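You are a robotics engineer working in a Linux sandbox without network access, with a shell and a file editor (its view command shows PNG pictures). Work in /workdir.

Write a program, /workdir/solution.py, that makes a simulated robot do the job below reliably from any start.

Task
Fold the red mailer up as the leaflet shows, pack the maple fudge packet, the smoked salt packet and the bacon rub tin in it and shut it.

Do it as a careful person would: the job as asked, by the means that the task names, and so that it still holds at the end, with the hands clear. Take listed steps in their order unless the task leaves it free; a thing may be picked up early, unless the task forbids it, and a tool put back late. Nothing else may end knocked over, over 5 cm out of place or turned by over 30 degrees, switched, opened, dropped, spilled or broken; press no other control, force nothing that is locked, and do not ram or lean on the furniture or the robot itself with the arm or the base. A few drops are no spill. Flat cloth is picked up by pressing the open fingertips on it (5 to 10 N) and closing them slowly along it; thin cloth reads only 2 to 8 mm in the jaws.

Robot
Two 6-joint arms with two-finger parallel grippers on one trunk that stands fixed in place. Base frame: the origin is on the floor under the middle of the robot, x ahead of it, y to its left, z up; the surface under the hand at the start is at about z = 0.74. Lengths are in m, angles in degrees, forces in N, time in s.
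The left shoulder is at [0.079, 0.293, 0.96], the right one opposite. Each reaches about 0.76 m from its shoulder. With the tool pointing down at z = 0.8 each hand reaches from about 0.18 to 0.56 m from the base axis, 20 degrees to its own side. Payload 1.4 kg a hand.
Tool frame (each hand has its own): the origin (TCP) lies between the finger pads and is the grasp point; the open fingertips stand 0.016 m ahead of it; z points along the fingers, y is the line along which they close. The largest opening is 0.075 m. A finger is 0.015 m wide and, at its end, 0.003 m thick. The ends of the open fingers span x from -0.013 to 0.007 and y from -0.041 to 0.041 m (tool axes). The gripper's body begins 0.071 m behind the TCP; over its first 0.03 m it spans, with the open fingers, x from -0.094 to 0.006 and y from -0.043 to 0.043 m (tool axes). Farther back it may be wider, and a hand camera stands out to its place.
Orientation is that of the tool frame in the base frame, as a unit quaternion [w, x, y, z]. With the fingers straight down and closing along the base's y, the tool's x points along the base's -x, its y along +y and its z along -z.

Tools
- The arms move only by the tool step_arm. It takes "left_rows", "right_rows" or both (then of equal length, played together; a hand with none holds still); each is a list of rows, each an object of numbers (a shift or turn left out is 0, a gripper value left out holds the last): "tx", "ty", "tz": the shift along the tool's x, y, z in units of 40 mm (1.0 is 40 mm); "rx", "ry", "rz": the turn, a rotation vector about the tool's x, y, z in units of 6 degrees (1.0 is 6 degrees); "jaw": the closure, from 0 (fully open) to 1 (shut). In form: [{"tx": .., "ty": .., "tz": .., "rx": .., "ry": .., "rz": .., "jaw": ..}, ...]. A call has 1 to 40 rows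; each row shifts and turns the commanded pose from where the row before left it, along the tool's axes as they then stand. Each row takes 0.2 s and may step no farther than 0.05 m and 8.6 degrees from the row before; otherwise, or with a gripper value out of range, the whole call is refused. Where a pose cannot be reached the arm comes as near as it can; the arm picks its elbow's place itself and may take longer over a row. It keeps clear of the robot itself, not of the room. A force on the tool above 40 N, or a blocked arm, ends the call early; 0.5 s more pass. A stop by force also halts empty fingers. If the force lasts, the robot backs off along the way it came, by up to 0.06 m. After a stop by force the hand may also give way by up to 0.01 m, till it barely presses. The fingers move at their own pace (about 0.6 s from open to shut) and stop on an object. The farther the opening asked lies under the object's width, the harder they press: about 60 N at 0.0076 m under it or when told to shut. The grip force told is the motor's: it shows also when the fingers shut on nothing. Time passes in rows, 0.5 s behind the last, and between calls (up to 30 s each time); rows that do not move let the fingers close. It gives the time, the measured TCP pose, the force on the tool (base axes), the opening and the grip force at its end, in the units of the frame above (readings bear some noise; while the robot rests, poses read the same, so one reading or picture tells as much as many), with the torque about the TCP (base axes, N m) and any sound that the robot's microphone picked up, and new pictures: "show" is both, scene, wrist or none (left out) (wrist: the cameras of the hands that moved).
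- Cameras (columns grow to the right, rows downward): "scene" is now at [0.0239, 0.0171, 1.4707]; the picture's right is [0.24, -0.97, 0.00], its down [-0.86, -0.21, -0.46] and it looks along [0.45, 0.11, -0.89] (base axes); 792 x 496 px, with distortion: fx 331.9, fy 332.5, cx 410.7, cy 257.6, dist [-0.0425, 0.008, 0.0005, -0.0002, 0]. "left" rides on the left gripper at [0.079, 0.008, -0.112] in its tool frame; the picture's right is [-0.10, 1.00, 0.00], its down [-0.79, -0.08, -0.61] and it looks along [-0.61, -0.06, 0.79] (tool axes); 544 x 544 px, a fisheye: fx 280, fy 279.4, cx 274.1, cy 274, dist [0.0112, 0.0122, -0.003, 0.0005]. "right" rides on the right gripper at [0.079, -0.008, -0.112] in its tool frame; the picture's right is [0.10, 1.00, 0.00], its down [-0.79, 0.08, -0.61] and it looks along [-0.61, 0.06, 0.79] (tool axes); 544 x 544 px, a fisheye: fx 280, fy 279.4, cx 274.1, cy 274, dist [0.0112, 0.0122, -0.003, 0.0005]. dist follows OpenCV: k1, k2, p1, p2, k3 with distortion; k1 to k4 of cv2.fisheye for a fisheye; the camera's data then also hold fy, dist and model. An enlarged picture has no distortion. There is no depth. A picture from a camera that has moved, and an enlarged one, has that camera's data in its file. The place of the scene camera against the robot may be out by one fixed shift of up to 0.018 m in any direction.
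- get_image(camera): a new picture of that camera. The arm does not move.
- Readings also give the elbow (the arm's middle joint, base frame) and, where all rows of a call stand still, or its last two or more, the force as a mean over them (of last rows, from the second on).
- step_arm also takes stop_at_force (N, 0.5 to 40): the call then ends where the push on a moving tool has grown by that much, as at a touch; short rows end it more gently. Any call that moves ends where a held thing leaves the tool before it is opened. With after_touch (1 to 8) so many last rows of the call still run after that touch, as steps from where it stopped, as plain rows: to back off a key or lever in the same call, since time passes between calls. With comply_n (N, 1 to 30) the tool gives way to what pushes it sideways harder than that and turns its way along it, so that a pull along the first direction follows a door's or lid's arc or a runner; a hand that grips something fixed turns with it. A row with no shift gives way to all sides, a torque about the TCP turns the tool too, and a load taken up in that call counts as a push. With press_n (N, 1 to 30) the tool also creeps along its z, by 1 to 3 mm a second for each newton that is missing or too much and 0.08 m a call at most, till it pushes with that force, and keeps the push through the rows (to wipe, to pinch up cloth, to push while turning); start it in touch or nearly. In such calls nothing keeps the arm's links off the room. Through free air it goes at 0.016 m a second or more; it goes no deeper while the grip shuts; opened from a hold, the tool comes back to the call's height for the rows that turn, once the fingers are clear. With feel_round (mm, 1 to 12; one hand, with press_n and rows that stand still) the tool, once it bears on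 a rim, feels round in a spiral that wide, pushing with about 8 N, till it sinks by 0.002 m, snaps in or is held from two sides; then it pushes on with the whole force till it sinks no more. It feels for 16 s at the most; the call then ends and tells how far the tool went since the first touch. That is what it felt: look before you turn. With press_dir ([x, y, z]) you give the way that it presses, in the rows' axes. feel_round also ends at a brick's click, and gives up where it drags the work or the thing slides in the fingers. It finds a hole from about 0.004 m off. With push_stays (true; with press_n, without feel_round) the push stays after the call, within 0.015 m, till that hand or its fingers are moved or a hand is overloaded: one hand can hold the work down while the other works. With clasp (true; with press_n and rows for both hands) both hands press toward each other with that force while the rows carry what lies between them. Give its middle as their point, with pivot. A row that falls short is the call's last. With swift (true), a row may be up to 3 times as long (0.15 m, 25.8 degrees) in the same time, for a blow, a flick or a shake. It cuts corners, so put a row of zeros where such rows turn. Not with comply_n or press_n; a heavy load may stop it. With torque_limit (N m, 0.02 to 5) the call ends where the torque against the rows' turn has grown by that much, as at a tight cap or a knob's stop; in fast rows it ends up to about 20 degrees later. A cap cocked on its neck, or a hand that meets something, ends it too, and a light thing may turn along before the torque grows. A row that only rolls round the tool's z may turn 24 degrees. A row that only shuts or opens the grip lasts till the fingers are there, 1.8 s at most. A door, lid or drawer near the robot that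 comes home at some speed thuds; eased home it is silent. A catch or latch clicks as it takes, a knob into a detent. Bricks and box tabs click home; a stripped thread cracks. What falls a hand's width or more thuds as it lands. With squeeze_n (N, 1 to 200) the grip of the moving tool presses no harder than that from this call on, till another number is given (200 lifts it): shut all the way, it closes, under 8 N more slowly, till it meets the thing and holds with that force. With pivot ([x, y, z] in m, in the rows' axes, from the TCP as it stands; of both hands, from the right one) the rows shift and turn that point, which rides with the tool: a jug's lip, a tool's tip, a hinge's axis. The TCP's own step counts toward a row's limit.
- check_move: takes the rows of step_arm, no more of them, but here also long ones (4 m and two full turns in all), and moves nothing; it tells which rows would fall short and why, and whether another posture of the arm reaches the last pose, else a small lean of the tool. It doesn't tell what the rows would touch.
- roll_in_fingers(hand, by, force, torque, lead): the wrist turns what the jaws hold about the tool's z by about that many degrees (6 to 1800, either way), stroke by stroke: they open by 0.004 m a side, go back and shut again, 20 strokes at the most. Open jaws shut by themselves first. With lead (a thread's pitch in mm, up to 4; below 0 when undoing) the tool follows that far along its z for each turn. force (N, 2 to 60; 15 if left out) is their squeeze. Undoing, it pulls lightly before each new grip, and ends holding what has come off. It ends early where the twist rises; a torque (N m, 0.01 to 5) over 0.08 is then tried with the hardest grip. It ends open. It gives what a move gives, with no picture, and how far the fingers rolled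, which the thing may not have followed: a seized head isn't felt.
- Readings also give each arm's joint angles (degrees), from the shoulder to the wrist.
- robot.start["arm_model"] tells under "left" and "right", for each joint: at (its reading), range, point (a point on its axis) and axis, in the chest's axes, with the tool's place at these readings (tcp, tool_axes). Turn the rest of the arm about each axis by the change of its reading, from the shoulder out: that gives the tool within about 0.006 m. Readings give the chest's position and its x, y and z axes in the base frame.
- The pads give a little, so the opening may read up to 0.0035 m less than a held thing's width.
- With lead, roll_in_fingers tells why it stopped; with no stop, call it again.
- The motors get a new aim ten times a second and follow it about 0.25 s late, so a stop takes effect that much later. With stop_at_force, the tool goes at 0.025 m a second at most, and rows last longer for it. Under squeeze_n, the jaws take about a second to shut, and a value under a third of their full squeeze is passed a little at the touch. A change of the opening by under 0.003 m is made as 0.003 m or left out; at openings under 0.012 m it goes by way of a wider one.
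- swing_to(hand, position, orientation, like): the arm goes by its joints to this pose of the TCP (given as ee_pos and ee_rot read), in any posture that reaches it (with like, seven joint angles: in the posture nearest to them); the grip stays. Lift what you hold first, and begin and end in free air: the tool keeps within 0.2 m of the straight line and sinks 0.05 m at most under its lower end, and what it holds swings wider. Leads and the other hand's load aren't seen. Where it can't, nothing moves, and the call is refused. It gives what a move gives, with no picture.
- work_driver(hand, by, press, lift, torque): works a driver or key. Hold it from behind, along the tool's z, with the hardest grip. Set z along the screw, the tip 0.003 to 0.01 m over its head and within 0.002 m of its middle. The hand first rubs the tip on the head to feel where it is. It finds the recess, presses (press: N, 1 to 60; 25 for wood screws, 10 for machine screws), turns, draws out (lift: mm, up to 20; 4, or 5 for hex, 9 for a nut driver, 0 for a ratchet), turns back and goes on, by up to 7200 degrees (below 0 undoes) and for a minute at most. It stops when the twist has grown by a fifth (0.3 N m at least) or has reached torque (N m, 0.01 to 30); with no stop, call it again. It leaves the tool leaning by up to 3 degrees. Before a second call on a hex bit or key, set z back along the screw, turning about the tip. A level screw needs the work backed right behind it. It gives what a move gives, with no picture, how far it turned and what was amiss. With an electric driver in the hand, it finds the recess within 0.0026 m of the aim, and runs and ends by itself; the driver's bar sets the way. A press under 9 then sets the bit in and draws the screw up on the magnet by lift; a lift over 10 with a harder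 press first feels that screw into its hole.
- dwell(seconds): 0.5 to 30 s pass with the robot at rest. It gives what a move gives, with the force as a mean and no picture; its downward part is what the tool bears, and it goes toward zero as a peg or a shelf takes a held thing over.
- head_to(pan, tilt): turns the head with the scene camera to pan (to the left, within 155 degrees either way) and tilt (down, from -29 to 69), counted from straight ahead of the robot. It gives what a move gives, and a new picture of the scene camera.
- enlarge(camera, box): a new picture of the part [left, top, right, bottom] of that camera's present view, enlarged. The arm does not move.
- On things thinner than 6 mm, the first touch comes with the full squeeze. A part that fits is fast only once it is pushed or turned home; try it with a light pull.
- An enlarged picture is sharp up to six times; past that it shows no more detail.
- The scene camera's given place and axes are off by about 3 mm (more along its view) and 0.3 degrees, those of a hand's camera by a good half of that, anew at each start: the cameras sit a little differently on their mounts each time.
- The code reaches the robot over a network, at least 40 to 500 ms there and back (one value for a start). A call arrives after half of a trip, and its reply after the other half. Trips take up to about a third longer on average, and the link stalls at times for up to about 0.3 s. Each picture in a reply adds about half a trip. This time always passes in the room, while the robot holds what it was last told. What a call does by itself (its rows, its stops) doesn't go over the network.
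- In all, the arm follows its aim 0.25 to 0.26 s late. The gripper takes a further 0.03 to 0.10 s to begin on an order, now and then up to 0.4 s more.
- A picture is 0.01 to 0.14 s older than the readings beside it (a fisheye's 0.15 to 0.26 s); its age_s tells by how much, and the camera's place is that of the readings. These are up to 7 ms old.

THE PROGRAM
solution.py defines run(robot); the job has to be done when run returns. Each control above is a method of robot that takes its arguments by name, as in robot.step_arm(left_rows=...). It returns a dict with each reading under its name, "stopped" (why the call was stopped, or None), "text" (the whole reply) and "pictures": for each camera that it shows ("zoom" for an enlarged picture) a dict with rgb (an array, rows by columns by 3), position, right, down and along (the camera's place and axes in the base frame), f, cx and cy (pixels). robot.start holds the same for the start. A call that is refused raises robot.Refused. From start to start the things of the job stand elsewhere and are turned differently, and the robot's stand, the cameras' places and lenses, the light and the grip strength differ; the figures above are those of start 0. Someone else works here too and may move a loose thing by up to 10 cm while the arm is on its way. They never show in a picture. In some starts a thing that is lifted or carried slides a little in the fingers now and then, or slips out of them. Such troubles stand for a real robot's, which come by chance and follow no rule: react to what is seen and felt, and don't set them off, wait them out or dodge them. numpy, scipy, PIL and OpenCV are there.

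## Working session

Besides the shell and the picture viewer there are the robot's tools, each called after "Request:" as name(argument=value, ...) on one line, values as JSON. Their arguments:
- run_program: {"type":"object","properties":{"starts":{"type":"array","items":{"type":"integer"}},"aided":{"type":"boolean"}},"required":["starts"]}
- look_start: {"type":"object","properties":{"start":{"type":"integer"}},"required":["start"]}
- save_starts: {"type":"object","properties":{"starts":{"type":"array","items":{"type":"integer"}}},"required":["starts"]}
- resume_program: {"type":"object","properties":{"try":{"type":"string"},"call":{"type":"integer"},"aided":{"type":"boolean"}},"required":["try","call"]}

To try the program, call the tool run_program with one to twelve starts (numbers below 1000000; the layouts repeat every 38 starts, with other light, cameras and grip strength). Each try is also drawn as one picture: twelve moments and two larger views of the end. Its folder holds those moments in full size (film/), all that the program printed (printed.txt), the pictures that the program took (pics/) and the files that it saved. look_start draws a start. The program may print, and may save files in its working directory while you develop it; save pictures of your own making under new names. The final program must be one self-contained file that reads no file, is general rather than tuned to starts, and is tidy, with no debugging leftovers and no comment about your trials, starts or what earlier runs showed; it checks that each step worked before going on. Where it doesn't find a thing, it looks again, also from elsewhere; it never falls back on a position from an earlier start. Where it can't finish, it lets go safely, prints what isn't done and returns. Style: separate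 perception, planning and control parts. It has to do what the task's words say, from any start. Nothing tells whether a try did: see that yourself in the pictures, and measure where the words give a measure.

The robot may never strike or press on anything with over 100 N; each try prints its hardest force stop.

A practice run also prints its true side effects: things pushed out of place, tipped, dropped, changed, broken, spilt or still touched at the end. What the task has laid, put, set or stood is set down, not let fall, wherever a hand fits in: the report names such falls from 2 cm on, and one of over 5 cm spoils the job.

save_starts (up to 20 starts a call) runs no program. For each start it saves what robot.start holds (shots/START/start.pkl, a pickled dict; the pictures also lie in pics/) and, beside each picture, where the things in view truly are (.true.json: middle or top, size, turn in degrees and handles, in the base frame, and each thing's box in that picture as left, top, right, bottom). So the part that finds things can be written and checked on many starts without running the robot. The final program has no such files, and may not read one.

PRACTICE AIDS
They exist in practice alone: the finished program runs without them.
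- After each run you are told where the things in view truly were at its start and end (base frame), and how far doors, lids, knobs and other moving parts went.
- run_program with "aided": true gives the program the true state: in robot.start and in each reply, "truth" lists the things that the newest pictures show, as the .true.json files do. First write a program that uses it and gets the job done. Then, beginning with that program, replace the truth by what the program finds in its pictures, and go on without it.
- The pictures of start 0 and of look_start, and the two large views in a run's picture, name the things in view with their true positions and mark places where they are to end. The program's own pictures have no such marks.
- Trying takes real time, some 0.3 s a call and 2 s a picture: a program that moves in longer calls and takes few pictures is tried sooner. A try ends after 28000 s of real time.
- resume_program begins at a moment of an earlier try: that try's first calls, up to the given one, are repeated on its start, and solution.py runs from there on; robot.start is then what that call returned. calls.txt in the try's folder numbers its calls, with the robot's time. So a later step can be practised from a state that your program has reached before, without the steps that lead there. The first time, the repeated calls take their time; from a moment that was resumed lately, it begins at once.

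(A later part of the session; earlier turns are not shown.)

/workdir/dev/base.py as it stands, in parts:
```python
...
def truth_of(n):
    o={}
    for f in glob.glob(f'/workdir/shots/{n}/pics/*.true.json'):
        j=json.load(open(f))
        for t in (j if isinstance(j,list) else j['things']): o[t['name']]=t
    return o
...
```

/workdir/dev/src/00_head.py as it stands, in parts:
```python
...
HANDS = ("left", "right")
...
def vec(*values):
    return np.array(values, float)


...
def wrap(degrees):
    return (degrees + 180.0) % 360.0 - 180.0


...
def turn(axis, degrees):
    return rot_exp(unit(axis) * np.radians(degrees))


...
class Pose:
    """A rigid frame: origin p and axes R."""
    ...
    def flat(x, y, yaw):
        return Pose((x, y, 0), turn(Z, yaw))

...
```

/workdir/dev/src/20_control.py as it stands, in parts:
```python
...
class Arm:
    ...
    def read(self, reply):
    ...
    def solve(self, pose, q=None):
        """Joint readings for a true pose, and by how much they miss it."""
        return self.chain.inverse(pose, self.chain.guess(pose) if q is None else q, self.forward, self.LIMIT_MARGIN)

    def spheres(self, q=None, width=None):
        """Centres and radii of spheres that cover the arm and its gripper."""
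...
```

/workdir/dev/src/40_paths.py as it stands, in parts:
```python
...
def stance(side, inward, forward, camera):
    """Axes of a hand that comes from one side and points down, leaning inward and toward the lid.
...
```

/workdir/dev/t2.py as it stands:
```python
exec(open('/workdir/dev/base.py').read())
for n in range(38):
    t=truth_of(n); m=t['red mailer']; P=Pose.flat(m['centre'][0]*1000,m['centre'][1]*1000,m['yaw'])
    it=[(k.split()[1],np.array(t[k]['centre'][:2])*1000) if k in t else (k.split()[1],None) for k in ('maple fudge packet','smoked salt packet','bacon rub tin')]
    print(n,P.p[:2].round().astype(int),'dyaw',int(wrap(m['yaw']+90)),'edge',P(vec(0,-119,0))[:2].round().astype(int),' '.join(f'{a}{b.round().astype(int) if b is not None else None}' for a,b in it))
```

```bash
cd /workdir/dev; cat src/40_paths.py src/50_job.py devtail.py x3.py build.sh base.py geom.py opt.py
```

```text
# ==========================================================================================
# Planning: paths of the hands in the mailer's frame
# ==========================================================================================

def stance(side, inward, forward, camera):
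    """Axes of a hand that comes from one side and points down, leaning inward and toward the lid.

    The bearing of its camera is counted from straight outward toward the lid.
    """
    z = unit(vec(-side * tan(inward), tan(forward), -1))
    x = vec(side * cos(camera), sin(camera), 0)
    x = unit(x - Z * (x @ z) / z[2])
    return np.stack([x, cross(z, x), z], 1)


def finger_edges():
    """Points on the long edges of one finger, whose inner face lies at y = 0."""
    back = np.arange(0, 60.1, 0.5)
    slant, thickness = np.interp(back, [0, 27, 60], [-5.5, -28, -56]), np.interp(back, [0, 27, 60], [3, 7, 19])
    return np.vstack([np.c_[x + 0 * back, y + 0 * back, -back] for x in (6.5, slant) for y in (0, thickness)])


FINGER = finger_edges()
SHUT_FINGERS = np.vstack([FINGER, FINGER * [1, -1, 1]])


def one_finger(R, toward, width):
    """The edges of that finger of an open hand which lies toward a direction, and its end."""
    flip = vec(1, np.sign(R[:, 1] @ toward), 1)
    return (FINGER + width / 2 * Y) * flip, width / 2 * Y * flip


def standing_on(point, R):
    """The pose in which the lowest corner of the fingers' ends touches the height of a point."""
    return Pose(point - Z * (SHUT_FINGERS @ R[2]).min(), R)


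def push(name, angles, spot, R, sense=1, finger=(SHUT_FINGERS, np.zeros(3)), crease=None):
    """The way in which a fingertip bears on a spot of a panel and bends a crease.

    With sense 1 the finger is on the panel's outer face and folds it up, with -1 on its inner face.
    """
    motions, (edges, end) = fold(angles), finger
    motion, crease = motions[name], crease or name
    spot = vec(*spot, CARD / 2)
    local = (edges - end) @ R.T @ motion.R + spot
    depth = (sense * (local[inside_outline(local, PANELS[name].outline), 2] - CARD / 2)).max() + CARD / 2
    normal = sense * motion.R[:, 2]
    lever = (spot - PANELS[crease].hinge) @ PANELS[crease].outward
    return Way(Pose(motion(spot) - depth * normal - R @ end, R), normal * PANELS[crease].torque / lever)


def foremost_low_corner(edges, R, toward):
    """The corner of a finger's end that meets the edge of the flat card, brought down to the table."""
    points = edges @ R.T
    corner = points[(points[:, 2] - 0.5 * points @ toward).argmin()]
    return vec(*corner[:2], points[:, 2].min())


def hook(name, angles, spot, below, R, finger, toward):
    """The pose in which a finger, its end below a spot of a panel, has come level against the panel."""
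    motion, (edges, end) = fold(angles)[name], finger
    origin = motion(vec(*spot, 0)) - below * Z - R @ end
    origin[2] = max(origin[2], 1.5 - (edges @ R[2]).min())
    local, ray = motion.inverse()(edges @ R.T + origin), toward @ motion.R
    reach = -local[:, 2] / ray[2]
    return Pose(origin + toward * reach[inside_outline(local + reach[:, None] * ray, PANELS[name].outline)].min(), R)


def steps(first, last, size):
    """Values from first to last, at most `size` apart."""
    return np.linspace(first, last, int(abs(last - first) / size + 0.999) + 1)


def between(keys, at):
    """Interpolates in a table that maps numbers to tuples."""
    return [float(np.interp(at, list(keys), column)) for column in zip(*keys.values())]


def slack(way, shift=(0, 0, 0), width=None):
    """The same way without its force, and shifted."""
    return Way(way.pose.shifted(np.asarray(shift, float)), width=way.width if width is None else width)


class Hands:
    """Moves the hands in the mailer's frame, and holds the mailer with one of them."""

    def __init__(self, robot):
        self.body = Body(robot)
        self.sight = Sight(robot, self.body.arms)
        self.tracker = self.sight.tracker

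    def arm(self, side):
        return self.body.arms[SIDE_NAME[side]]

    def _in_world(self, paths):
        place = self.tracker.place
        return {SIDE_NAME[side]: [Way(place @ way.pose, place.R @ way.force, way.width) for way in ways]
                for side, ways in paths.items()}

    def move(self, side, ways, **pace):
        self.body.move(self._in_world({side: ways}), **pace)

    def travel(self, paths):
        self.body.travel(self._in_world(paths))

    def goal(self, side):
        """Where a hand was sent last."""
        return Way(self.tracker.place.inverse() @ self.arm(side).goal)

    def look(self, side, shift=2.0, swing=1.0):
        self.sight.look(SIDE_NAME[side], shift, swing)

    @staticmethod
    def ready(side):
        return Way(Pose((side * 230, -40, 170), stance(side, 20, 0, -45)))

    def come_to(self, side, way):
        """Take a hand to a way in free air, and there correct its place by its own camera."""
        self.travel({side: [way]})
        self.look(side)

    def withdraw(self, side, *shifts, width=None):
        """Ease off, leave along these shifts and go to the side."""
        here = self.goal(side)
        ways = [slack(here, width=width)] + [slack(here, shift) for shift in np.cumsum(shifts, 0)]
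        self.move(side, ways, step=16, rest=0)
        self.travel({side: [self.ready(side)]})

    def press(self, side, spot, R, width, force):
        """Hold the flat card down with the fingertips."""
        touch = Way(standing_on(vec(*spot, CARD), R), width=width)
        self.travel({side: [slack(touch, 110 * Z)]})
        self.move(side, [slack(touch, 35 * Z)], step=20, rest=2)
        self.look(side)
        self.move(side, [slack(touch, 8 * Z), touch, Way(touch.pose, -force * Z)], step=8)

    def pinch_front_wall(self, side):
        """Take the front wall between the fingers."""
        lean = self.tracker.angles["front wall"] - 90
        R = turn(-X, lean) @ stance(side, 35, 0, 0)
        grip = Way(Pose(fold(self.tracker.angles)["front wall"](vec(side * 40, -97, CARD / 2)), R), width=44)
        self.come_to(side, slack(grip, 75 * Z + side * 20 * X))
        self.move(side, [slack(grip, 35 * Z), grip], rest=2)
        self.move(side, [slack(grip, width=0)], rest=4)
        return self.arm(side).width

    def bear_down(self, side, force):
        self.move(side, [Way(self.goal(side).pose, -force * Z)])

    def let_go(self, side):
        """Open the fingers on a wall and withdraw."""
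        self.move(side, [self.goal(side)], rest=0)
        self.move(side, [slack(self.goal(side), width=40)], rest=1)
        self.withdraw(side, 45 * Z, 40 * Z + side * 40 * X)


class Job:
    def __init__(self, robot):
        self.robot, self.hands = robot, Hands(robot)
        self.body, self.sight, self.tracker = self.hands.body, self.hands.sight, self.hands.tracker

    def angle(self, crease):
        return self.tracker.angles[crease]

    def survey(self):
        self.robot.head_to(pan=0, tilt=62)
        self.body.travel({SIDE_NAME[side]: [Way(Pose((290, -side * 400, 210), turn(Z, -90) @ stance(side, 10, 0, -60)))]
                          for side in (LEFT, RIGHT)})
        if not self.sight.find_mailer():
            raise Failure("the mailer was not found")

    def drag(self, goal):
        """Slide the flat blank to a place, with the open fingers pressed on its bottom."""
        hands, tracker = self.hands, self.tracker
        place = tracker.place
        side = RIGHT if place.p[1] + goal.p[1] < 0 else LEFT
        swing = wrap(goal.yaw - place.yaw)
        shoulder = hands.arm(side).chain.points[0]
        camera = bearing(shoulder - (place.p + goal.p) / 2) - swing / 2 - place.yaw
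        R = turn(Z, camera) @ stance(RIGHT, 10, 0, 0)
        hands.press(side, (0, 0), R, OPEN, 10)
        first, held = tracker.place, hands.goal(side).pose
        twist = first.twist_to(goal)
        drag = 4 * twist[:3] / max(norm(twist[:3]), 15)
        self.body.move({SIDE_NAME[side]: [Way(first.nudged(twist * share) @ held, drag - 10 * Z)
                                          for share in steps(0, 1, 0.1)]}, step=10, swing=3, rest=2)
        tracker.expect_place(goal, 10, 4)
        hands.withdraw(side, 40 * Z, 60 * Z)
        self.sight.look("scene")

    def lift_front_wall(self):
        """Raise the flat front wall by its edge, with the friction of a finger's inner face."""
        hands, panel, width = self.hands, PANELS["front wall"], 40.0
        R = stance(RIGHT, 5, 9, 0)
        end = R @ one_finger(R, -Y, width)[1]

        def at_edge(angle, gap, preload, lift):
            motion = fold({"front wall": angle})["front wall"]
            edge = motion(vec(32, -119 - gap, 0)) + Z * np.interp(angle, [0, 30, 90], [1, -2, -10])
            return Way(Pose(edge - end, R), motion.R @ vec(0, preload, lift), width)

        first = self.angle("front wall")
        hands.come_to(RIGHT, slack(at_edge(first, 10, 0, 0), 40 * Z))
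        hands.move(RIGHT, [slack(at_edge(first, 7, 0, 0), 8 * Z), at_edge(first, 6, 0, 0), at_edge(first, 5, 0, -4),
                           at_edge(first, 0, 5, -3), at_edge(first, 0, 12, -3), at_edge(first, 0, 12, -1)], step=5)
        lift = panel.torque / 62.5
        ways = [at_edge(angle, 0, min(12, lift / tan(angle)), lift * min(1, (angle - first) / 10))
                for angle in np.r_[steps(first + 2, 30, 2), steps(35, 95, 6)]]
        hands.move(RIGHT, ways, step=8)

    def sweep(self, side, name, spot, stances, last, hold, crease=None, sense=1, lead=12, come=(0, 0, 50)):
        """Bend a crease to an angle with the shut fingers, and hold it there for some seconds."""
        crease = crease or name

        def way(angle):
            R = stance(side, *between(stances, angle))
            return push(name, {**self.tracker.angles, crease: angle}, spot, R, sense, crease=crease)

        first = self.angle(crease)
        begin = slack(way(first), -lead * unit(way(first).force), width=0)
        self.hands.come_to(side, slack(begin, come))
        self.hands.move(side, [begin] + [way(angle) for angle in steps(first, last, 7)], step=9, rest=2)
        self.note("pushed")
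        self.body.wait(hold)
        self.note("held")
        return way

    def bend_front_wall(self, last):
        way = self.sweep(RIGHT, "front wall", (42, -108), {45: (20, 20, 0), 100: (25, 10, 0), 150: (30, 0, 0)},
                         last, 8, come=(0, -10, 50))
        self.hands.move(RIGHT, [slack(way(angle)) for angle in steps(last, 70, 15)], step=16, rest=0)
        self.hands.withdraw(RIGHT, 50 * Z)


# ---------------------------------------------------------------- development harness
import os, sys, pickle, time, re, traceback
np.set_printoptions(precision=1, suppress=True, linewidth=200)
def variant(): return int(re.search(r'start(\d+)', os.path.basename(os.getcwd())).group(1)) // 38
def abbr(n): return ''.join(w[0] for w in n.split())
class Proxy:
    def __init__(s, robot):
        s._r, s.start, s.Refused, s.calls, s.truth, s.clock = robot, robot.start, robot.Refused, 0, {}, 0
        s._see(robot.start)
    def _see(s, r):
        s.clock = r.get('clock', s.clock)
        for t in r.get('truth', []): s.truth[t['name'].replace('red mailer ', '')] = t
    def __getattr__(s, n):
        f = getattr(s._r, n)
        def g(**kw):
            s.calls += 1; r = f(**kw); s._see(r)
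            for l in r['text'].split('\n'):
                if re.search('sound|heard|leant|click|thud', l): print('   TEXT', s.calls, l[:200])
            if r.get('stopped'): print('   STOPPED', s.calls, r['stopped'])
            if n in ('get_image', 'enlarge') and JOB:
                J = JOB[0]
                pickle.dump(dict(camera=kw['camera'], data=list(r['pictures'].values())[0], state=state_of(J), truth=dict(s.truth)), open(f'p{s.calls:03d}.pkl', 'wb'))
            return r
        return g
JOB = []
def state_of(J):
    o = dict(state=J.tracker.state.copy(), cover=J.tracker.cover.copy(), arms={}, calls=J.robot.calls, extra=getattr(J, 'memory', {}))
    for h, a in J.body.arms.items():
        o['arms'][h] = {k: ((v.p, v.R) if isinstance(v, Pose) else v) for k, v in vars(a).items() if k != 'chain'}
    return o
def set_state(J, o):
    J.tracker.state, J.tracker.cover, J.robot.calls, J.memory = o['state'], o['cover'], o['calls'], o['extra']
    for h, a in J.body.arms.items():
        for k, v in o['arms'][h].items(): setattr(a, k, Pose(*v) if isinstance(v, tuple) else v)
def true_angles(J): return {n: t['now'] for n, t in J.robot.truth.items() if n in PANELS and 'now' in t}
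def note(J, tag):
    m = J.robot.truth.get('red mailer', {}); P = J.tracker.place; s = ''
    for h, a in J.body.arms.items():
        e = P.R.T @ (a.pose.p - a.goal.p)
        if norm(e) > 2.5: s += f' {h[0]}err{e.round()}'
    print(f'[{J.robot.calls} {J.robot.clock:.0f}s] {tag}:', ' '.join(f'{abbr(n)}={v:.0f}' for n, v in true_angles(J).items() if abs(v) > .9),
          '| true', [round(1000 * v) for v in m.get('centre', [])], m.get('yaw'), m.get('tilt'), 'est', P.p[:2].round(), round(P.yaw, 1), s)
Job.note = note
def cheat(J):
    for n, v in true_angles(J).items():
        if abs(v - J.angle(n)) > 1.5: J.tracker.expect_angle(n, v, 1.0)
_fit = Tracker.fit
def fit(s, p):
    t = time.process_time(); r = _fit(s, p)
    if r < .7: print('   fit', JOB[0].robot.calls, p.camera, round(r, 2))
    return r
Tracker.fit = fit
_solve = Arm.solve
def solve(s, pose, q=None):
    q, m = _solve(s, pose, q)
    if m > 3: print('   MISS', s.name, round(m), pose.p.round(), np.degrees(q).round())
    return q, m
Arm.solve = solve
def checkpoint(J, name):
    pickle.dump(dict(state_of(J), start={k: v for k, v in J.first.items() if k != 'pictures'}, overview=J.sight.overview.data, truth=J.robot.truth), open(f'c_{name}.pkl', 'wb'))
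    print('=== checkpoint', name, 'call', J.robot.calls)
def run(robot):
    sys.stdout = open('log.txt', 'w', buffering=1)
    robot = Proxy(robot); stages = list(STAGES)
    if RESUME:
        o = pickle.load(open(f'/workdir/runs/{RESUME[0]}/c_{RESUME[1]}.pkl', 'rb')); robot.start = o['start']; robot.truth = o['truth']
    J = Job(robot); J.first = robot.start; JOB.append(J)
    if RESUME:
        set_state(J, o); J.sight.overview = Picture('scene', o['overview'])
        stages = stages[[f.__name__ for f in stages].index(RESUME[1]) + 1:]
    try:
        for f in stages:
            f(J); checkpoint(J, f.__name__)
            if f.__name__ == STOP: break
    except Exception: traceback.print_exc(file=sys.stdout)
    note(J, 'end')
def lagof(a):
    t=Pose(-16*Z); tw=(a.reading@t).twist_to(a.aim@t)
    return f'lag {norm(tw[:3]):.0f} {np.degrees(norm(tw[3:])):.1f} joints {np.degrees(a.aim_q-a.q)} F {a.sensed_force}'

def trial(J,side,tag,ways,**kw):
    a=J.hands.arm(side); t=Pose(-16*Z); aim=a.aim@t; r0=a.reading@t
    rows=a.rows_along(J.hands._in_world({side:ways})[a.name],kw.get('step',50),8); aims=[]; st=[]
    for r in rows:
        v=vec(*[r[k] for k in ("tx","ty","tz","rx","ry","rz")]); aim=aim@Pose(v[:3]*40,rot_exp(np.radians(v[3:]*6))); aims.append(aim); st.append(norm(v[:3])*40)
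    tw=[r0.twist_to(x) for x in aims]
    print(tag,'steps',np.round(st),'lag',np.round([norm(x[:3]) for x in tw]),'rot',np.round([np.degrees(norm(x[3:])) for x in tw]))
    try: J.body._play({a.name:rows},1); print('   ok',lagof(a),'moved',(a.reading@t).p-r0.p)
    except Blocked: print('   moved',(a.reading@t).p-r0.p)



def s_hold(J):
    J.survey(); H=J.hands
    H.travel({s: [H.ready(s)] for s in (LEFT, RIGHT)}); H.look(LEFT); H.look(RIGHT); J.sight.look('scene')
    H.press(LEFT, (-30, 73), stance(LEFT, 20, 12, -30), 0, 21); J.note('holding')
def s_1(J):
    H=J.hands; a=H.arm(RIGHT); N=7; w=36.; hinge=PANELS['back wall']
    R0=turn(Z,6)@stance(RIGHT,10,12,0); tip=R0.T@foremost_low_corner(one_finger(R0,-Y,w)[0],R0,Y)
    def at(al,gap,z,N,L):
        M=Pose.hinged(hinge.hinge,-X,al); R=turn(-X,al*.6)@R0
        return Way(Pose(M(vec(22,-119-gap,z))-R@tip,R),M.R@vec(0,N,L),w)
    H.come_to(RIGHT,at(0,10,40,0,0))
    H.move(RIGHT,[at(0,7,8,0,0),at(0,4,0,0,0),at(0,2,0,0,-3),at(0,0,0,3,-3),at(0,0,0,N,-3)],step=5); J.note('load')
    for als in ((.4,.8,1.3,2,3,4,6),(8,10,12),(15,18,21),(24,27,30)):
        H.move(RIGHT,[at(al,0,0,N,np.interp(al,[0,1,5],[-2,1,2.2])) for al in als],step=10); J.note('up'); print('   ',lagof(a))
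    J.body.wait(6); J.note('held')
    H.move(RIGHT,[at(al,0,0,N*al/30,0) for al in (27,20,14,8,3)]+[at(0,15,8,0,0),at(0,20,50,0,0)]); J.note('down')
    H.move(LEFT,[slack(H.goal(LEFT)),slack(H.goal(LEFT),40*Z)]); cheat(J); J.sight.look('scene'); J.note('free')
STAGES=[s_hold,s_1]
#!/bin/bash
# build.sh [RUN STAGE|- ] [STOP] : development build
cd /workdir/dev
{ cat src/*.py; cat devtail.py ${STAGEFILE:-stages.py}
if [ -n "$1" ] && [ "$1" != - ]; then echo "RESUME=('$1','$2')"; grep "checkpoint $2 " ../runs/$1/log.txt >&2; else echo RESUME=None; fi; echo "STOP='$3'"; } > ../solution.py
python -m py_compile ../solution.py
import pickle,glob
for f in ('00_head','10_model','20_control'): exec(open(f'/workdir/dev/src/{f}.py').read())
exec(open('/workdir/dev/geom.py').read())
np.set_printoptions(precision=1,suppress=True,linewidth=200)
START=pickle.load(open('/workdir/shots/17/start.pkl','rb'));ARMS={h:Arm(h,START) for h in HANDS}
def pointing(lx,ly,cam):
    z=unit([np.tan(np.radians(lx)),np.tan(np.radians(ly)),-1]);x=vec(cos(cam),sin(cam),0);x=unit(x-Z*(x@z)/z[2]);return np.stack([x,cross(z,x),z],1)
def ev(title,xc,angles,yc=0,yaw=-90,pic=None,**hands):
    box=Pose.flat(xc,yc,yaw);qs={};ws={};s=title+': '
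    for h,(p,R,w) in hands.items():
        qs[h],m=ARMS[h].solve(box@Pose(p,R));ws[h]=w;s+=f'{h[0]} {np.degrees(qs[h]).round().astype(int)}'+(f' MISS {m:.0f} ' if m>1 else ' ')
    o=clear(ARMS,qs,ws,box,angles);print(s,' '.join(f'{k}={v:.0f}' for k,v in o.items() if v<(100 if k=='hands' else 12)))
    if pic is not None: pic.append(draw(ARMS,qs,ws,box,angles,title))
def save(pic,cols=2):
    while len(pic)%cols: pic.append(pic[0]*0)
    cv2.imwrite('/workdir/view/a.png',np.vstack([np.hstack(pic[i:i+cols]) for i in range(0,len(pic),cols)]))
for f in sorted(glob.glob('/workdir/dev/src/3*.py')): exec(open(f).read())
import json
def truth_of(n):
    o={}
    for f in glob.glob(f'/workdir/shots/{n}/pics/*.true.json'):
        j=json.load(open(f))
        for t in (j if isinstance(j,list) else j['things']): o[t['name']]=t
    return o
def overlay(tr,pic):
    e=Edges(pic,tr.panel_places(),tr.spheres());o=pic.data['rgb'][...,::-1].copy()
    if len(e.points):
        off,f=e.find(pic,np.full(len(e.points),3.))
        for p,g,r in zip(e.pixels,f,e.on_red): cv2.circle(o,tuple(p.round().astype(int).tolist()),1,((255,255,0) if r else (0,255,0)) if g else (255,0,0),-1)
    return o
# offline clearance tool; exec'd after the source parts
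from scipy.spatial import cKDTree, ConvexHull
def hull_pts(V,ds=5):
    V=np.array(V,float);h=ConvexHull(V);o=[]
    for a,b,c in V[h.simplices]:
        n=int(max(norm(b-a),norm(c-a),norm(c-b))/ds)+1
        i,j=np.mgrid[0:n+1,0:n+1];m=i+j<=n;o.append(a+np.outer(i[m]/n,b-a)+np.outer(j[m]/n,c-a))
    P=np.vstack(o);return P[np.unique((P/ (ds*.7)).round().astype(int),axis=0,return_index=True)[1]]
def boxv(x,y,z): return [(a,b,c) for a in x for b in y for c in z]
_lv=[(0,-5.5,3),(-27,-28,7),(-60,-56,19),(-84,-92,25)]
_FV=[[(x,y,z) for z,x0,t in _lv[i:i+2] for x in (x0,6.5) for y in (0,t)] for i in range(3)]
_F=np.vstack([hull_pts(v,3 if i==0 else 5) for i,v in enumerate(_FV)])
_cyl=[(-44+30*cos(a),30*sin(a),z) for a in range(0,360,30) for z in (-116,-216)]
_BV=[boxv((-94,6),(-43,43),(-116,-87)),_cyl,boxv((-14,76),(-10,10),(-143,-133)),boxv((74,104),(-16,16),(-155,-124))]
_B=np.vstack([hull_pts(v,7) for v in _BV])
def hand_cloud(T,w):
    return T(np.vstack([(_F+[0,w/2,0])*[1,s,1] for s in(1,-1)])),T(_B)
def sph(c,r,n=150):
    i=np.arange(n)+.5;p=np.arccos(1-2*i/n);t=np.pi*(1+5**.5)*i;return c+r*np.c_[np.cos(t)*np.sin(p),np.sin(t)*np.sin(p),np.cos(p)]
def arm_cloud(ch,q):
    T,P,A=ch.links(q);o=[]
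    for a,b,r in ((P[1],P[2],40),(P[2],P[3],36),(P[3],P[4],36),(P[4],P[5],34)):
        for s in np.linspace(0,1,int(norm(b-a)/20)+2): o.append(sph(a+(b-a)*s,r,60))
    return np.vstack(o)
def panel_dist(P,name,M):
    L=M.inverse()(P);O=PANELS[name].outline[:,:2];a=O;b=np.roll(O,-1,0);d=b-a
    t=np.clip(((L[:,None,:2]-a)*d).sum(2)/(d*d).sum(1),0,1);e=np.linalg.norm(L[:,None,:2]-a-t[...,None]*d,axis=2).min(1)
    ins=(((a[:,1]>L[:,None,1])!=(b[:,1]>L[:,None,1]))&(L[:,None,0]<a[:,0]+(L[:,None,1]-a[:,1])*d[:,0]/(d[:,1]+1e-9))).sum(1)%2==1
    return np.hypot(e*~ins,L[:,2]-1.3)-1.3
def short(n): return ''.join(w[0] for w in n.split()) if ' ' in n else n
def clear(arms,qs,ws,box,angles,tipfree=22):
    """returns dict of clearances"""
    o={};cl={};M=fold(angles)
    for h,q in qs.items():
        ch=arms[h].chain;T=ch.forward(q)[0];F,B=hand_cloud(T,ws[h]);A=arm_cloud(ch,q);cl[h]=np.vstack([F,B,A])
        far=np.vstack([F[T.inverse()(F)[:,2]<-tipfree],B,A]);o[h[0]+':table']=far[:,2].min()
        near=far[(far[:,2]<260)&(np.abs(far[:,:2]-box.p[:2]).max(1)<330)]
        for n in PANELS:
            Mn=box@M[n];c=Mn(PANELS[n].outline);m=((near>c.min(0)-25)&(near<c.max(0)+25)).all(1)
            if m.any(): o[h[0]+':'+short(n)]=panel_dist(near[m],n,Mn).min()
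        o[h[0]+':lim']=np.degrees(np.minimum(q-ch.limits[:,0],ch.limits[:,1]-q)).min()
    if len(cl)==2: o['hands']=cKDTree(cl['left']).query(cl['right'],distance_upper_bound=150)[0].min()
    return o
def draw(arms,qs,ws,box,angles,title='',views=((-25,35),(90,5)),size=330,scale=.62):
    M=fold(angles);ims=[]
    for az,el in views:
        f=vec(cos(el)*cos(az),cos(el)*sin(az),-sin(el));r=unit(cross(f,Z));d=cross(f,r);c=box.p+[0,0,110]
        pr=lambda P:np.c_[(P-c)@r*scale+size/2,(P-c)@d*scale+size/2];items=[]
        for n,p in PANELS.items():
            P=(box@M[n])(p.outline);k=.55+.45*abs((box@M[n]).R[:,2]@unit(vec(-.4,.3,.8)));items.append(((P@f).mean()+(300 if P[:,2].max()<4 else 0),pr(P),(50*k,50*k,230*k)))
        for h,q in qs.items():
            ch=arms[h].chain;T,Pj,_=ch.links(q);col=(150,90,40) if h=='left' else (40,130,60)
            for V in [(np.array(v)+[0,ws[h]/2,0])*[1,s,1] for v in _FV for s in(1,-1)]+_BV:
                P=T(V);items.append(((P@f).mean(),cv2.convexHull(pr(P).astype('f4'))[:,0],col))
            for i in(2,3,4):
                P=np.vstack([sph(Pj[i],35,40),sph(Pj[i+1],35,40)]);items.append(((P@f).mean(),cv2.convexHull(pr(P).astype('f4'))[:,0],tuple(x+70 for x in col)))
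        im=np.full((size,size,3),235,np.uint8)
        for _,u,col in sorted(items,key=lambda t:-t[0]):
            u=u.round().astype(np.int32);cv2.fillPoly(im,[u],col);cv2.polylines(im,[u],True,(0,0,0))
        ims.append(im)
    im=np.hstack(ims);cv2.putText(im,title,(3,14),0,.5,(0,0,0));return im
exec(open('/workdir/dev/base.py').read())
import itertools
def score(p,R,w,angles,pushed,holder,xcs=(330,400),hand='right'):
    worst=(99,'')
    for xc in xcs:
        box=Pose.flat(xc,0,-90);q,m=ARMS[hand].solve(box@Pose(p,R))
        if m>1: return (-20-m,'miss')
        qs={hand:q};ws={hand:w};oth='left' if hand=='right' else 'right'
        if holder: qs[oth]=ARMS[oth].solve(box@Pose(*holder[:2]))[0];ws[oth]=holder[2]
        o=clear(ARMS,qs,ws,box,angles,tipfree=12)
        for k,v in o.items():
            if k=='hands': v=(v-12)*.7
            elif k[0]!=hand[0]: continue
            elif k[2:] in pushed: v=v*4+14
            elif k[2:]=='lim': v=v*1.5
            worst=min(worst,(v,k))
        worst=min(worst,((np.degrees(q[2])-20)*.7,'straight'),((np.degrees(q[4])-15),'sing'))
    return worst
def search(title,keys,LX,LY,CAM,top=5,w=0,**kw):
    """keys: list of (p,angles,pushed,holder); one stance for all keys"""
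    res=[]
    for s in itertools.product(LX,LY,CAM):
        R=pointing(*s);worst=(99,'')
        for i,(p,A,pu,h) in enumerate(keys):
            v,k=score(p(R) if callable(p) else p,R,w,A,pu,h,**kw);worst=min(worst,(v,f'{i}{k}'))
            if len(res)>=top and worst[0]<res[top-1][0]: break
        res.append((worst[0],s,worst[1]));res.sort(key=lambda t:-t[0])
    print(title,' | '.join(f'{s} {v:.0f} {k}' for v,s,k in res[:top]),flush=True)
def on(name,A,x,y,back=6): return fold(A)[name](vec(x,y,1.3-back))
```

```bash
cd /workdir; ls runs/027_start34 runs/027_start34/film | head -60; cat runs/027_start34/log.txt | tail -30; python3 dev/t2.py
```

```text
runs/027_start34:
c_s_hold.pkl
calls.txt
film
film.png
log.txt
p003.pkl
p004.pkl
p006.pkl
p007.pkl
p008.pkl
p011.pkl
p014.pkl
pics
printed.txt
solution.py

runs/027_start34/film:
00_0s.png
01_1s.png
02_1s.png
03_5s.png
04_5s.png
05_12s.png
06_12s.png
07_20s.png
08_20s.png
09_26s.png
10_26s.png
11_29s.png
[12 17s] holding:  | true [429, -13, 741] -76.0 0 est [441. -15.] -75.7  lerr[-5. -4. -5.] rerr[-3.  1. -0.]
=== checkpoint s_hold call 12
[15 23s] load:  | true [429, -13, 742] -75.0 0 est [442. -13.] -76.1  lerr[-5. -4. -4.]
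[16 26s] up: fw=1 bw=4 | true [429, -13, 746] -75.0 4 est [442. -13.] -76.1  lerr[-5. -4. -4.] rerr[ 2.  1. -3.]
    lag 75 13.5 joints [-1.2 -2.5 -3.6 -6.9  2.6 -2.9] F [-8.2 -1.6 -5.5]
[17 27s] up: low=2 fw=4 row=1 bw=10 | true [430, -13, 751] -75.0 10 est [442. -13.] -76.1  lerr[-5. -4. -4.] rerr[ 2.  1. -3.]
    lag 60 11.4 joints [-1.1  0.2 -3.4 -7.5  2.6 -2.8] F [-13.7  -5.5   0. ]
   TEXT 18 the right forearm leant on something, up to 5 N
[18 28s] up:  | true [429, -13, 742] -75.0 1 est [442. -13.] -76.1  lerr[-4. -5. -4.] rerr[-2. 24.  2.]
    lag 34 5.9 joints [-0.8  1.  -2.8 -3.8  1.1 -1.4] F [-8.  -5.4 -1.4]
Traceback (most recent call last):
  File "solution.py", line 1162, in run
    f(J); checkpoint(J, f.__name__)
    ~^^^
  File "solution.py", line 1195, in s_1
    H.move(RIGHT,[at(al,0,0,N,np.interp(al,[0,1,5],[-2,1,2.2])) for al in als],step=10); J.note('up'); print('   ',lagof(a))
    ~~~~~~^^^^^^^^^^^^^^^^^^^^^^^^^^^^^^^^^^^^^^^^^^^^^^^^^^^^^^^^^^^^^^^^^^^^^^^^^^^^^
  File "solution.py", line 956, in move
    self.body.move(self._in_world({side: ways}), **pace)
    ~~~~~~~~~~~~~~^^^^^^^^^^^^^^^^^^^^^^^^^^^^^^^^^^^^^^
  File "solution.py", line 433, in move
    self._play({hand: self.arms[hand].rows_along(ways, step, swing) for hand, ways in paths.items()}, rest)
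    ~~~~~~~~~~^^^^^^^^^^^^^^^^^^^^^^^^^^^^^^^^^^^^^^^^^^^^^^^^^^^^^^^^^^^^^^^^^^^^^^^^^^^^^^^^^^^^^^^^^^^^^
  File "solution.py", line 458, in _play
    raise Blocked(f"the {hand} hand fell short")
<run_path>.Blocked: the right hand fell short
[19 29s] end:  | true [429, -13, 742] -75.0 1 est [442. -13.] -76.1  lerr[-4. -5. -4.]
0 [306 -50] dyaw 10 edge [189 -71] fudge[357 304] salt[566 141] rub[ 506 -276]
1 [360  38] dyaw 15 edge [245   7] fudge[561 239] salt[300 344] rub[ 504 -290]
2 [ 304 -140] dyaw 80 edge [ 283 -257] fudge[493 182] salt[289 262] rub[ 309 -410]
3 [260 -47] dyaw -11 edge [143 -24] fudge[466 190] salt[365 312] rub[ 388 -278]
4 [460 188] dyaw -67 edge [414 298] fudge[468 418] salt[312 341] rub[336 -19]
5 [462 -94] dyaw 50 edge [ 386 -185] fudge[545 315] salt[419 337] rub[ 369 -470]
6 [499  28] dyaw -52 edge [426 122] fudge[579 291] salt[295 283] rub[ 480 -374]
7 [418  57] dyaw -65 edge [368 165] fudge[381 289] salt[568 286] rub[ 342 -228]
8 [445 -13] dyaw 30 edge [342 -73] fudge[403 376] salt[505 308] rub[ 464 -343]
9 [462  16] dyaw -15 edge [347  47] fudge[426 316] salt[605 333] rub[ 471 -324]
10 [429  50] dyaw -58 edge [366 151] fudge[338 253] salt[411 378] rub[ 225 -164]
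11 [364  38] dyaw -62 edge [308 143] fudge[644  78] salt[545 285] rub[ 229 -168]
12 [ 437 -101] dyaw -6 edge [319 -89] fudge[440 291] salt[522 195] rub[ 529 -405]
13 [443  12] dyaw 82 edge [ 426 -106] fudge[216 249] salt[234 370] rub[ 471 -278]
14 [508  35] dyaw 56 edge [441 -64] fudge[469 472] salt[550 351] rub[ 510 -265]
15 [317  -2] dyaw -21 edge [206  41] fudge[486 214] salt[411 319] rub[ 314 -300]
16 [334 -32] dyaw -26 edge [227  20] fudge[530 225] salt[351 261] rub[ 522 -379]
17 [456   2] dyaw -3 edge [337   8] fudge[568 217] salt[448 338] rub[ 681 -278]
18 [379 -74] dyaw 41 edge [ 289 -152] fudge[342 262] salt[440 361] rub[ 433 -345]
19 [332  19] dyaw 15 edge [217 -12] fudge[489 308] salt[237 378] rub[ 297 -361]
20 [ 453 -147] dyaw -5 edge [ 334 -137] fudge[394 273] salt[532 248] rub[ 684 -410]
21 [301 177] dyaw -32 edge [200 240] fudge[222 350] salt[313 433] rub[ 334 -225]
22 [437  35] dyaw -13 edge [321  62] fudge[291 266] salt[390 316] rub[ 286 -276]
23 [473 150] dyaw -163 edge [587 185] fudge[324 314] salt[539 372] rub[ 477 -145]
24 [359 -70] dyaw -15 edge [244 -39] fudge[315 212] salt[547 280] rub[ 451 -329]
25 [452 -50] dyaw -5 edge [333 -40] fudge[732 203] salt[537 264] rub[ 619 -305]
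26 [317 -31] dyaw -16 edge [203   2] fudge[515 182] salt[341 303] rub[ 546 -244]
27 [427 -18] dyaw -36 edge [331  52] fudge[353 253] salt[368 363] rub[ 424 -246]
28 [381 172] dyaw -12 edge [265 197] fudge[426 437] salt[227 345] rub[ 320 -311]
29 [392 -39] dyaw -8 edge [274 -22] fudge[499 243] salt[251 134] rub[ 313 -333]
30 [340  10] dyaw -75 edge [309 125] fudge[410 182] salt[310 228] rub[ 281 -386]
31 [506 -77] dyaw 112 edge [ 551 -187] fudge[524 459] salt[365 344] rub[ 553 -264]
32 [349 -97] dyaw 8 edge [ 231 -114] fudge[483  86] salt[604 186] rub[ 370 -419]
33 [290  30] dyaw 62 edge [234 -75] fudge[298 349] salt[442 374] rub[ 234 -137]
34 [429 -13] dyaw 14 edge [314 -42] fudge[623 214] salt[537 332] rub[ 362 -271]
35 [ 419 -194] dyaw 89 edge [ 417 -313] fudge[411 318] salt[363 155] rub[ 334 -456]
36 [348   5] dyaw -21 edge [237  48] fudge[404 346] salt[508 180] rub[ 641 -259]
37 [403 134] dyaw -24 edge [294 182] fudge[622 246] salt[339 459] rub[ 376 -125]
```

View /workdir/runs/027_start34/film.png

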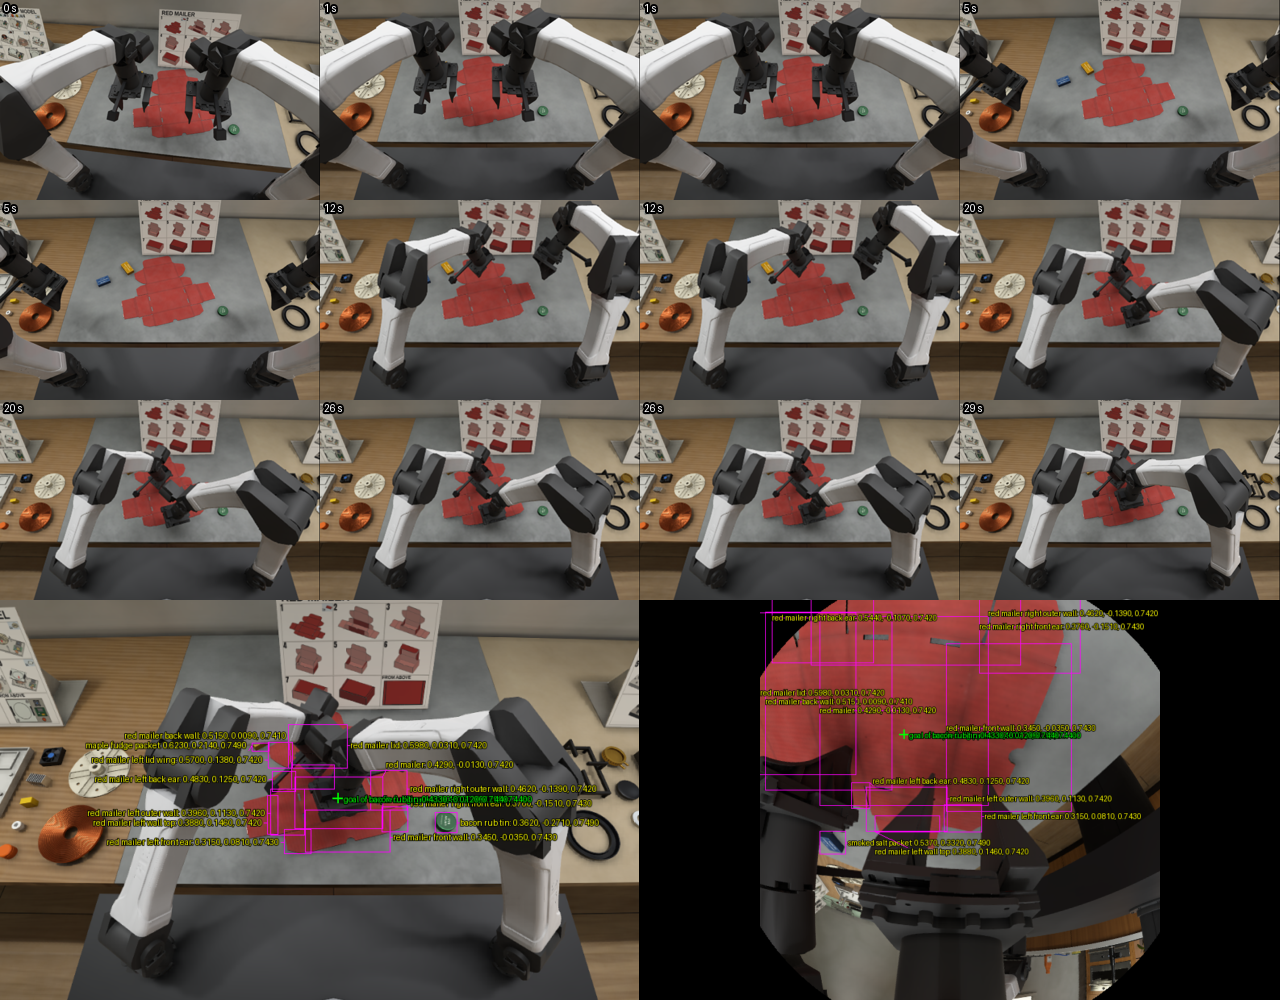

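```bash
cd /workdir; ls view pics | head -40; cat runs/027_start34/calls.txt | cut -c1-200 | tail -8; python3 - <<'E'
import json,glob
for f in sorted(glob.glob('/workdir/shots/34/pics/*scene*.true.json')):
    j=json.load(open(f))
    for t in (j if isinstance(j,list) else j['things']): print(json.dumps(t)[:330])
E
```

```text
pics:

view:
a.png
b.png
12 17.0 s step_arm
13 19.9 s step_arm
14 20.0 s get_image
15 23.4 s step_arm
16 25.6 s step_arm
17 27.1 s step_arm
18 28.5 s step_arm
19 29.3 s step_arm
{"name": "red mailer", "centre": [0.429, -0.013, 0.741], "size": [0.196, 0.113, 0.003], "yaw": -76.0, "tilt": 0, "foot_top_z": [0.74, 0.743], "box": [393, 250, 500, 311]}
{"name": "maple fudge packet", "centre": [0.623, 0.214, 0.749], "size": [0.078, 0.04, 0.018], "yaw": -144.0, "tilt": 0, "foot_top_z": [0.74, 0.758]}
{"name": "red mailer inside", "top": [0.433, -0.012, 0.743], "size": [0.152, 0.086], "yaw": -76.0}
{"name": "smoked salt packet", "centre": [0.537, 0.332, 0.749], "size": [0.066, 0.04, 0.018], "yaw": 117.0, "tilt": 0, "foot_top_z": [0.74, 0.758]}
{"name": "bacon rub tin", "centre": [0.362, -0.271, 0.749], "size": [0.049, 0.049, 0.018], "yaw": -15.0, "tilt": 0, "foot_top_z": [0.74, 0.758], "box": [565, 308, 594, 335]}
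{"name": "red mailer left front ear", "centre": [0.315, 0.082, 0.741], "handles": [[0.314, 0.101, 0.741]], "moves": "turns", "axis": [0.97, 0.25, 0.0], "pivot": [0.319, 0.057, 0.741], "now": -0.0, "shut_open": [90.0, 0.0], "box": [376, 312, 406, 342]}
{"name": "red mailer left inner wall", "centre": [0.379, 0.18, 0.741], "handles": [[0.373, 0.203, 0.741]], "moves": "turns", "axis": [0.97, 0.25, 0.0], "pivot": [0.387, 0.15, 0.741], "now": 0.0, "shut_open": [90.0, 0.0], "box": [329, 266, 364, 317]}
{"name": "red mailer left wall top", "centre": [0.388, 0.147, 0.741], "moves": "turns", "axis": [0.97, 0.25, 0.0], "pivot": [0.388, 0.143, 0.741], "now": 0.0, "shut_open": [90.0, 0.0], "box": [360, 265, 367, 314]}
{"name": "red mailer left outer wall", "centre": [0.396, 0.113, 0.741], "moves": "turns", "axis": [0.97, 0.25, 0.0], "pivot": [0.404, 0.082, 0.741], "now": -0.0, "shut_open": [90.0, 0.0], "box": [363, 260, 400, 315]}
{"name": "red mailer front wall", "centre": [0.344, -0.035, 0.741], "moves": "turns", "axis": [-0.25, 0.97, 0.0], "pivot": [0.374, -0.027, 0.741], "now": 0.0, "shut_open": [90.0, 0.0], "box": [402, 298, 507, 342]}
{"name": "red mailer right front ear", "centre": [0.375, -0.151, 0.741], "handles": [[0.383, -0.168, 0.741]], "moves": "turns", "axis": [-0.97, -0.25, 0.0], "pivot": [0.367, -0.127, 0.741], "now": -0.0, "shut_open": [90.0, 0.0], "box": [499, 296, 530, 327]}
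{"name": "red mailer left back ear", "centre": [0.483, 0.125, 0.741], "handles": [[0.474, 0.143, 0.741]], "moves": "turns", "axis": [0.97, 0.25, 0.0], "pivot": [0.491, 0.101, 0.741], "now": 0.0, "shut_open": [90.0, 0.0], "box": [370, 237, 395, 262]}
{"name": "red mailer right outer wall", "centre": [0.461, -0.139, 0.741], "moves": "turns", "axis": [-0.97, -0.25, 0.0], "pivot": [0.453, -0.108, 0.741], "now": -0.0, "shut_open": [90.0, 0.0], "box": [493, 271, 531, 299]}
{"name": "red mailer right wall top", "centre": [0.47, -0.172, 0.741], "moves": "turns", "axis": [-0.97, -0.25, 0.0], "pivot": [0.469, -0.169, 0.741], "now": 0.0, "shut_open": [90.0, 0.0], "box": [527, 284, 533, 293]}
{"name": "red mailer back wall", "centre": [0.514, 0.009, 0.741], "moves": "turns", "axis": [0.25, -0.97, 0.0], "pivot": [0.483, 0.001, 0.741], "now": -0.0, "shut_open": [90.0, 0.0], "box": [391, 228, 485, 260]}
{"name": "red mailer left lid wing", "centre": [0.57, 0.138, 0.741], "handles": [[0.576, 0.162, 0.741]], "moves": "turns", "axis": [0.97, 0.25, 0.0], "pivot": [0.574, 0.115, 0.741], "now": 0.0, "shut_open": [90.0, 0.0], "box": [374, 198, 395, 235]}
```

```bash
cd /workdir/dev
cat > f1.py <<'E'
exec(open('base.py').read()); exec(open('src/40_paths.py').read())
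import itertools
def bite(x0,phi,cam,th,w=70):
    R0=stance(cam,phi,0,0); R=turn(-X,th)@R0
    return Pose(vec(x0,-49,2.6)-turn(-X,th)@vec(0,w/2,0),R)
def body_clear(arm,q):
    c,r=arm.spheres(q,70)
    c,r=c[:-17+6],r[:-17+6]
    ca,ra=arm.spheres(q,70); keep=np.r_[np.arange(len(ca)-17),np.arange(len(ca)-11,len(ca))]; c,r=ca[keep],ra[keep]
    d=np.hypot(np.maximum(c[:,0]-150,0),np.maximum(c[:,2]-153,0))-r
    return d.min()
for n in range(38):
    t=truth_of(n)['red mailer']; box=Pose.flat(t['centre'][0]*1000,t['centre'][1]*1000,t['yaw']); res=[]
    for h,x0,phi,cam in itertools.product(HANDS,(-70,-30,30,70),(-20,0,20,35),(-1,1)):
        arm=ARMS[h]; q=None; best=-1; why=''
        for th in range(0,61,10):
            q,m=arm.solve(box@bite(x0,phi,cam,th),q)
            if m>1: why='miss%s'%np.degrees(q).round().astype(int); break
            lim=np.degrees(np.minimum(q-arm.chain.limits[:,0],arm.chain.limits[:,1]-q))
            if lim.min()<8: why='lim%d'%lim.argmin(); break
            if np.degrees(q[2])>140 or np.degrees(q[2])<20: why='j4'; break
            if body_clear(arm,q)<10: why='body'; break
            best=th
        res.append((best-abs(phi)/10,best,h[0],x0,phi,cam,why))
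    res.sort(key=lambda r:-r[0]); r0=[r for r in res if r[4]==0][0]
    print(n,box.p[:2],round(wrap(box.yaw+90)),res[0][1:],'| upright',r0[1:])
E
OMP_NUM_THREADS=1 python3 f1.py
```

```text
0 [306. -50.] 10 (60, 'l', 30, 20, -1, '') | upright (30, 'l', 30, 0, -1, 'miss[ 54  78  33  86  55 -31]')
1 [360.  38.] 15 (60, 'l', -70, 20, -1, '') | upright (40, 'l', -70, 0, -1, 'lim3')
2 [ 304. -140.] 80 (60, 'r', 70, 20, -1, '') | upright (50, 'r', 30, 0, -1, 'miss[ 36  64  78  86 128  62]')
3 [260. -47.] -11 (-1, 'l', -70, 0, -1, 'body') | upright (-1, 'l', -70, 0, -1, 'body')
4 [460. 188.] -67 (60, 'l', -70, 35, 1, '') | upright (40, 'l', 70, 0, 1, 'miss[ 25  65  67  86 121  58]')
5 [462. -94.] 50 (60, 'l', -70, 20, -1, '') | upright (30, 'r', -70, 0, 1, 'miss[ 43  63  65  86  96 -96]')
6 [499.  28.] -52 (60, 'r', 30, 20, 1, '') | upright (40, 'r', 70, 0, 1, 'miss[ 29  89  17  84  41 -13]')
7 [418.  57.] -65 (60, 'r', 70, 0, 1, '') | upright (60, 'r', 70, 0, 1, '')
8 [445. -13.] 30 (60, 'l', -70, 20, -1, '') | upright (30, 'l', -70, 0, -1, 'lim3')
9 [462.  16.] -15 (50, 'r', -30, 35, 1, 'miss[ 28  97   5  86  25 -32]') | upright (20, 'l', -70, 0, -1, 'miss[ 32  68  50  86  82 -75]')
10 [429.  50.] -58 (60, 'r', 70, 0, 1, '') | upright (60, 'r', 70, 0, 1, '')
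11 [364.  38.] -62 (60, 'r', 30, 0, 1, '') | upright (60, 'r', 30, 0, 1, '')
12 [ 437. -101.] -6 (40, 'r', 30, 20, 1, 'miss[ 18  67  62  86  53 -68]') | upright (30, 'r', 30, 0, 1, 'miss[ 26  66  59  86  70 -63]')
13 [443.  12.] 82 (60, 'l', -70, 0, -1, '') | upright (60, 'l', -70, 0, -1, '')
14 [508.  35.] 56 (60, 'l', -70, 20, -1, '') | upright (50, 'l', -70, 0, -1, 'miss[ 20  89  21  86  33 -26]')
15 [317.  -2.] -21 (60, 'r', -70, 20, 1, '') | upright (50, 'r', 30, 0, 1, 'miss[ 39  71  63  86  42 -48]')
16 [334. -32.] -26 (60, 'r', -70, 20, 1, '') | upright (50, 'r', 30, 0, 1, 'lim3')
17 [456.   2.] -3 (40, 'r', -70, 35, 1, 'miss[ 33  81  32  75  33 -40]') | upright (20, 'l', -70, 0, -1, 'miss[ 34  70  48  86  75 -62]')
18 [379. -74.] 41 (60, 'l', -70, 0, -1, '') | upright (60, 'l', -70, 0, -1, '')
19 [332.  19.] 15 (60, 'l', -30, 20, -1, '') | upright (50, 'l', -70, 0, -1, 'miss[ 33  66  73  86  50 -58]')
20 [ 453. -147.] -5 (40, 'r', 30, -20, -1, 'miss[ 2 65 73 86 64 97]') | upright (30, 'r', 30, 0, 1, 'miss[ 21  65  62  86  74 -69]')
21 [301. 177.] -32 (60, 'r', -70, 35, 1, '') | upright (-1, 'l', -70, 0, -1, 'j4')
22 [437.  35.] -13 (50, 'r', -30, 35, 1, 'miss[ 32  95   9  86  25 -32]') | upright (20, 'l', -70, 0, -1, 'lim3')
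23 [473. 150.] -163 (60, 'l', 30, 0, 1, '') | upright (60, 'l', 30, 0, 1, '')
24 [359. -70.] -15 (60, 'r', -70, 35, 1, '') | upright (40, 'r', -30, 0, 1, 'miss[ 36  70  55  86  53 -48]')
25 [452. -50.] -5 (40, 'r', -70, 35, 1, 'miss[ 28  91  15  86  34 -51]') | upright (20, 'r', -30, 0, 1, 'miss[ 38  74  38  86  70 -50]')
26 [317. -31.] -16 (60, 'r', -70, 20, 1, '') | upright (50, 'r', 30, 0, 1, 'miss[ 36  67  69  86  46 -54]')
27 [427. -18.] -36 (60, 'r', -30, 20, 1, '') | upright (50, 'r', 70, 0, 1, 'miss[ 26  74  54  86  40 -43]')
28 [381. 172.] -12 (60, 'r', 30, 35, 1, '') | upright (40, 'l', -70, 0, -1, 'miss[ 17  59  80  86  87 -87]')
29 [392. -39.] -8 (50, 'r', -70, 35, 1, 'lim3') | upright (30, 'r', 30, 0, 1, 'lim3')
30 [340.  10.] -75 (60, 'r', -30, 0, 1, '') | upright (60, 'r', -30, 0, 1, '')
31 [506. -77.] 112 (60, 'r', -70, 20, -1, '') | upright (50, 'r', -70, 0, -1, 'lim3')
32 [349. -97.] 8 (60, 'l', -70, 35, -1, '') | upright (40, 'r', 30, 0, 1, 'miss[ 33  61  76  86  71 -72]')
33 [290.  30.] 62 (60, 'l', 30, 0, -1, '') | upright (60, 'l', 30, 0, -1, '')
34 [429. -13.] 14 (60, 'l', -70, 35, -1, '') | upright (30, 'l', -70, 0, -1, 'miss[ 35  71  49  86  61 -48]')
35 [ 419. -194.] 89 (60, 'r', -70, 0, -1, '') | upright (60, 'r', -70, 0, -1, '')
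36 [348.   5.] -21 (60, 'r', -70, 20, 1, '') | upright (50, 'r', 70, 0, 1, 'miss[ 34  69  66  86  44 -52]')
37 [403. 134.] -24 (60, 'r', 70, 20, 1, '') | upright (30, 'l', -70, 0, -1, 'lim3')
```

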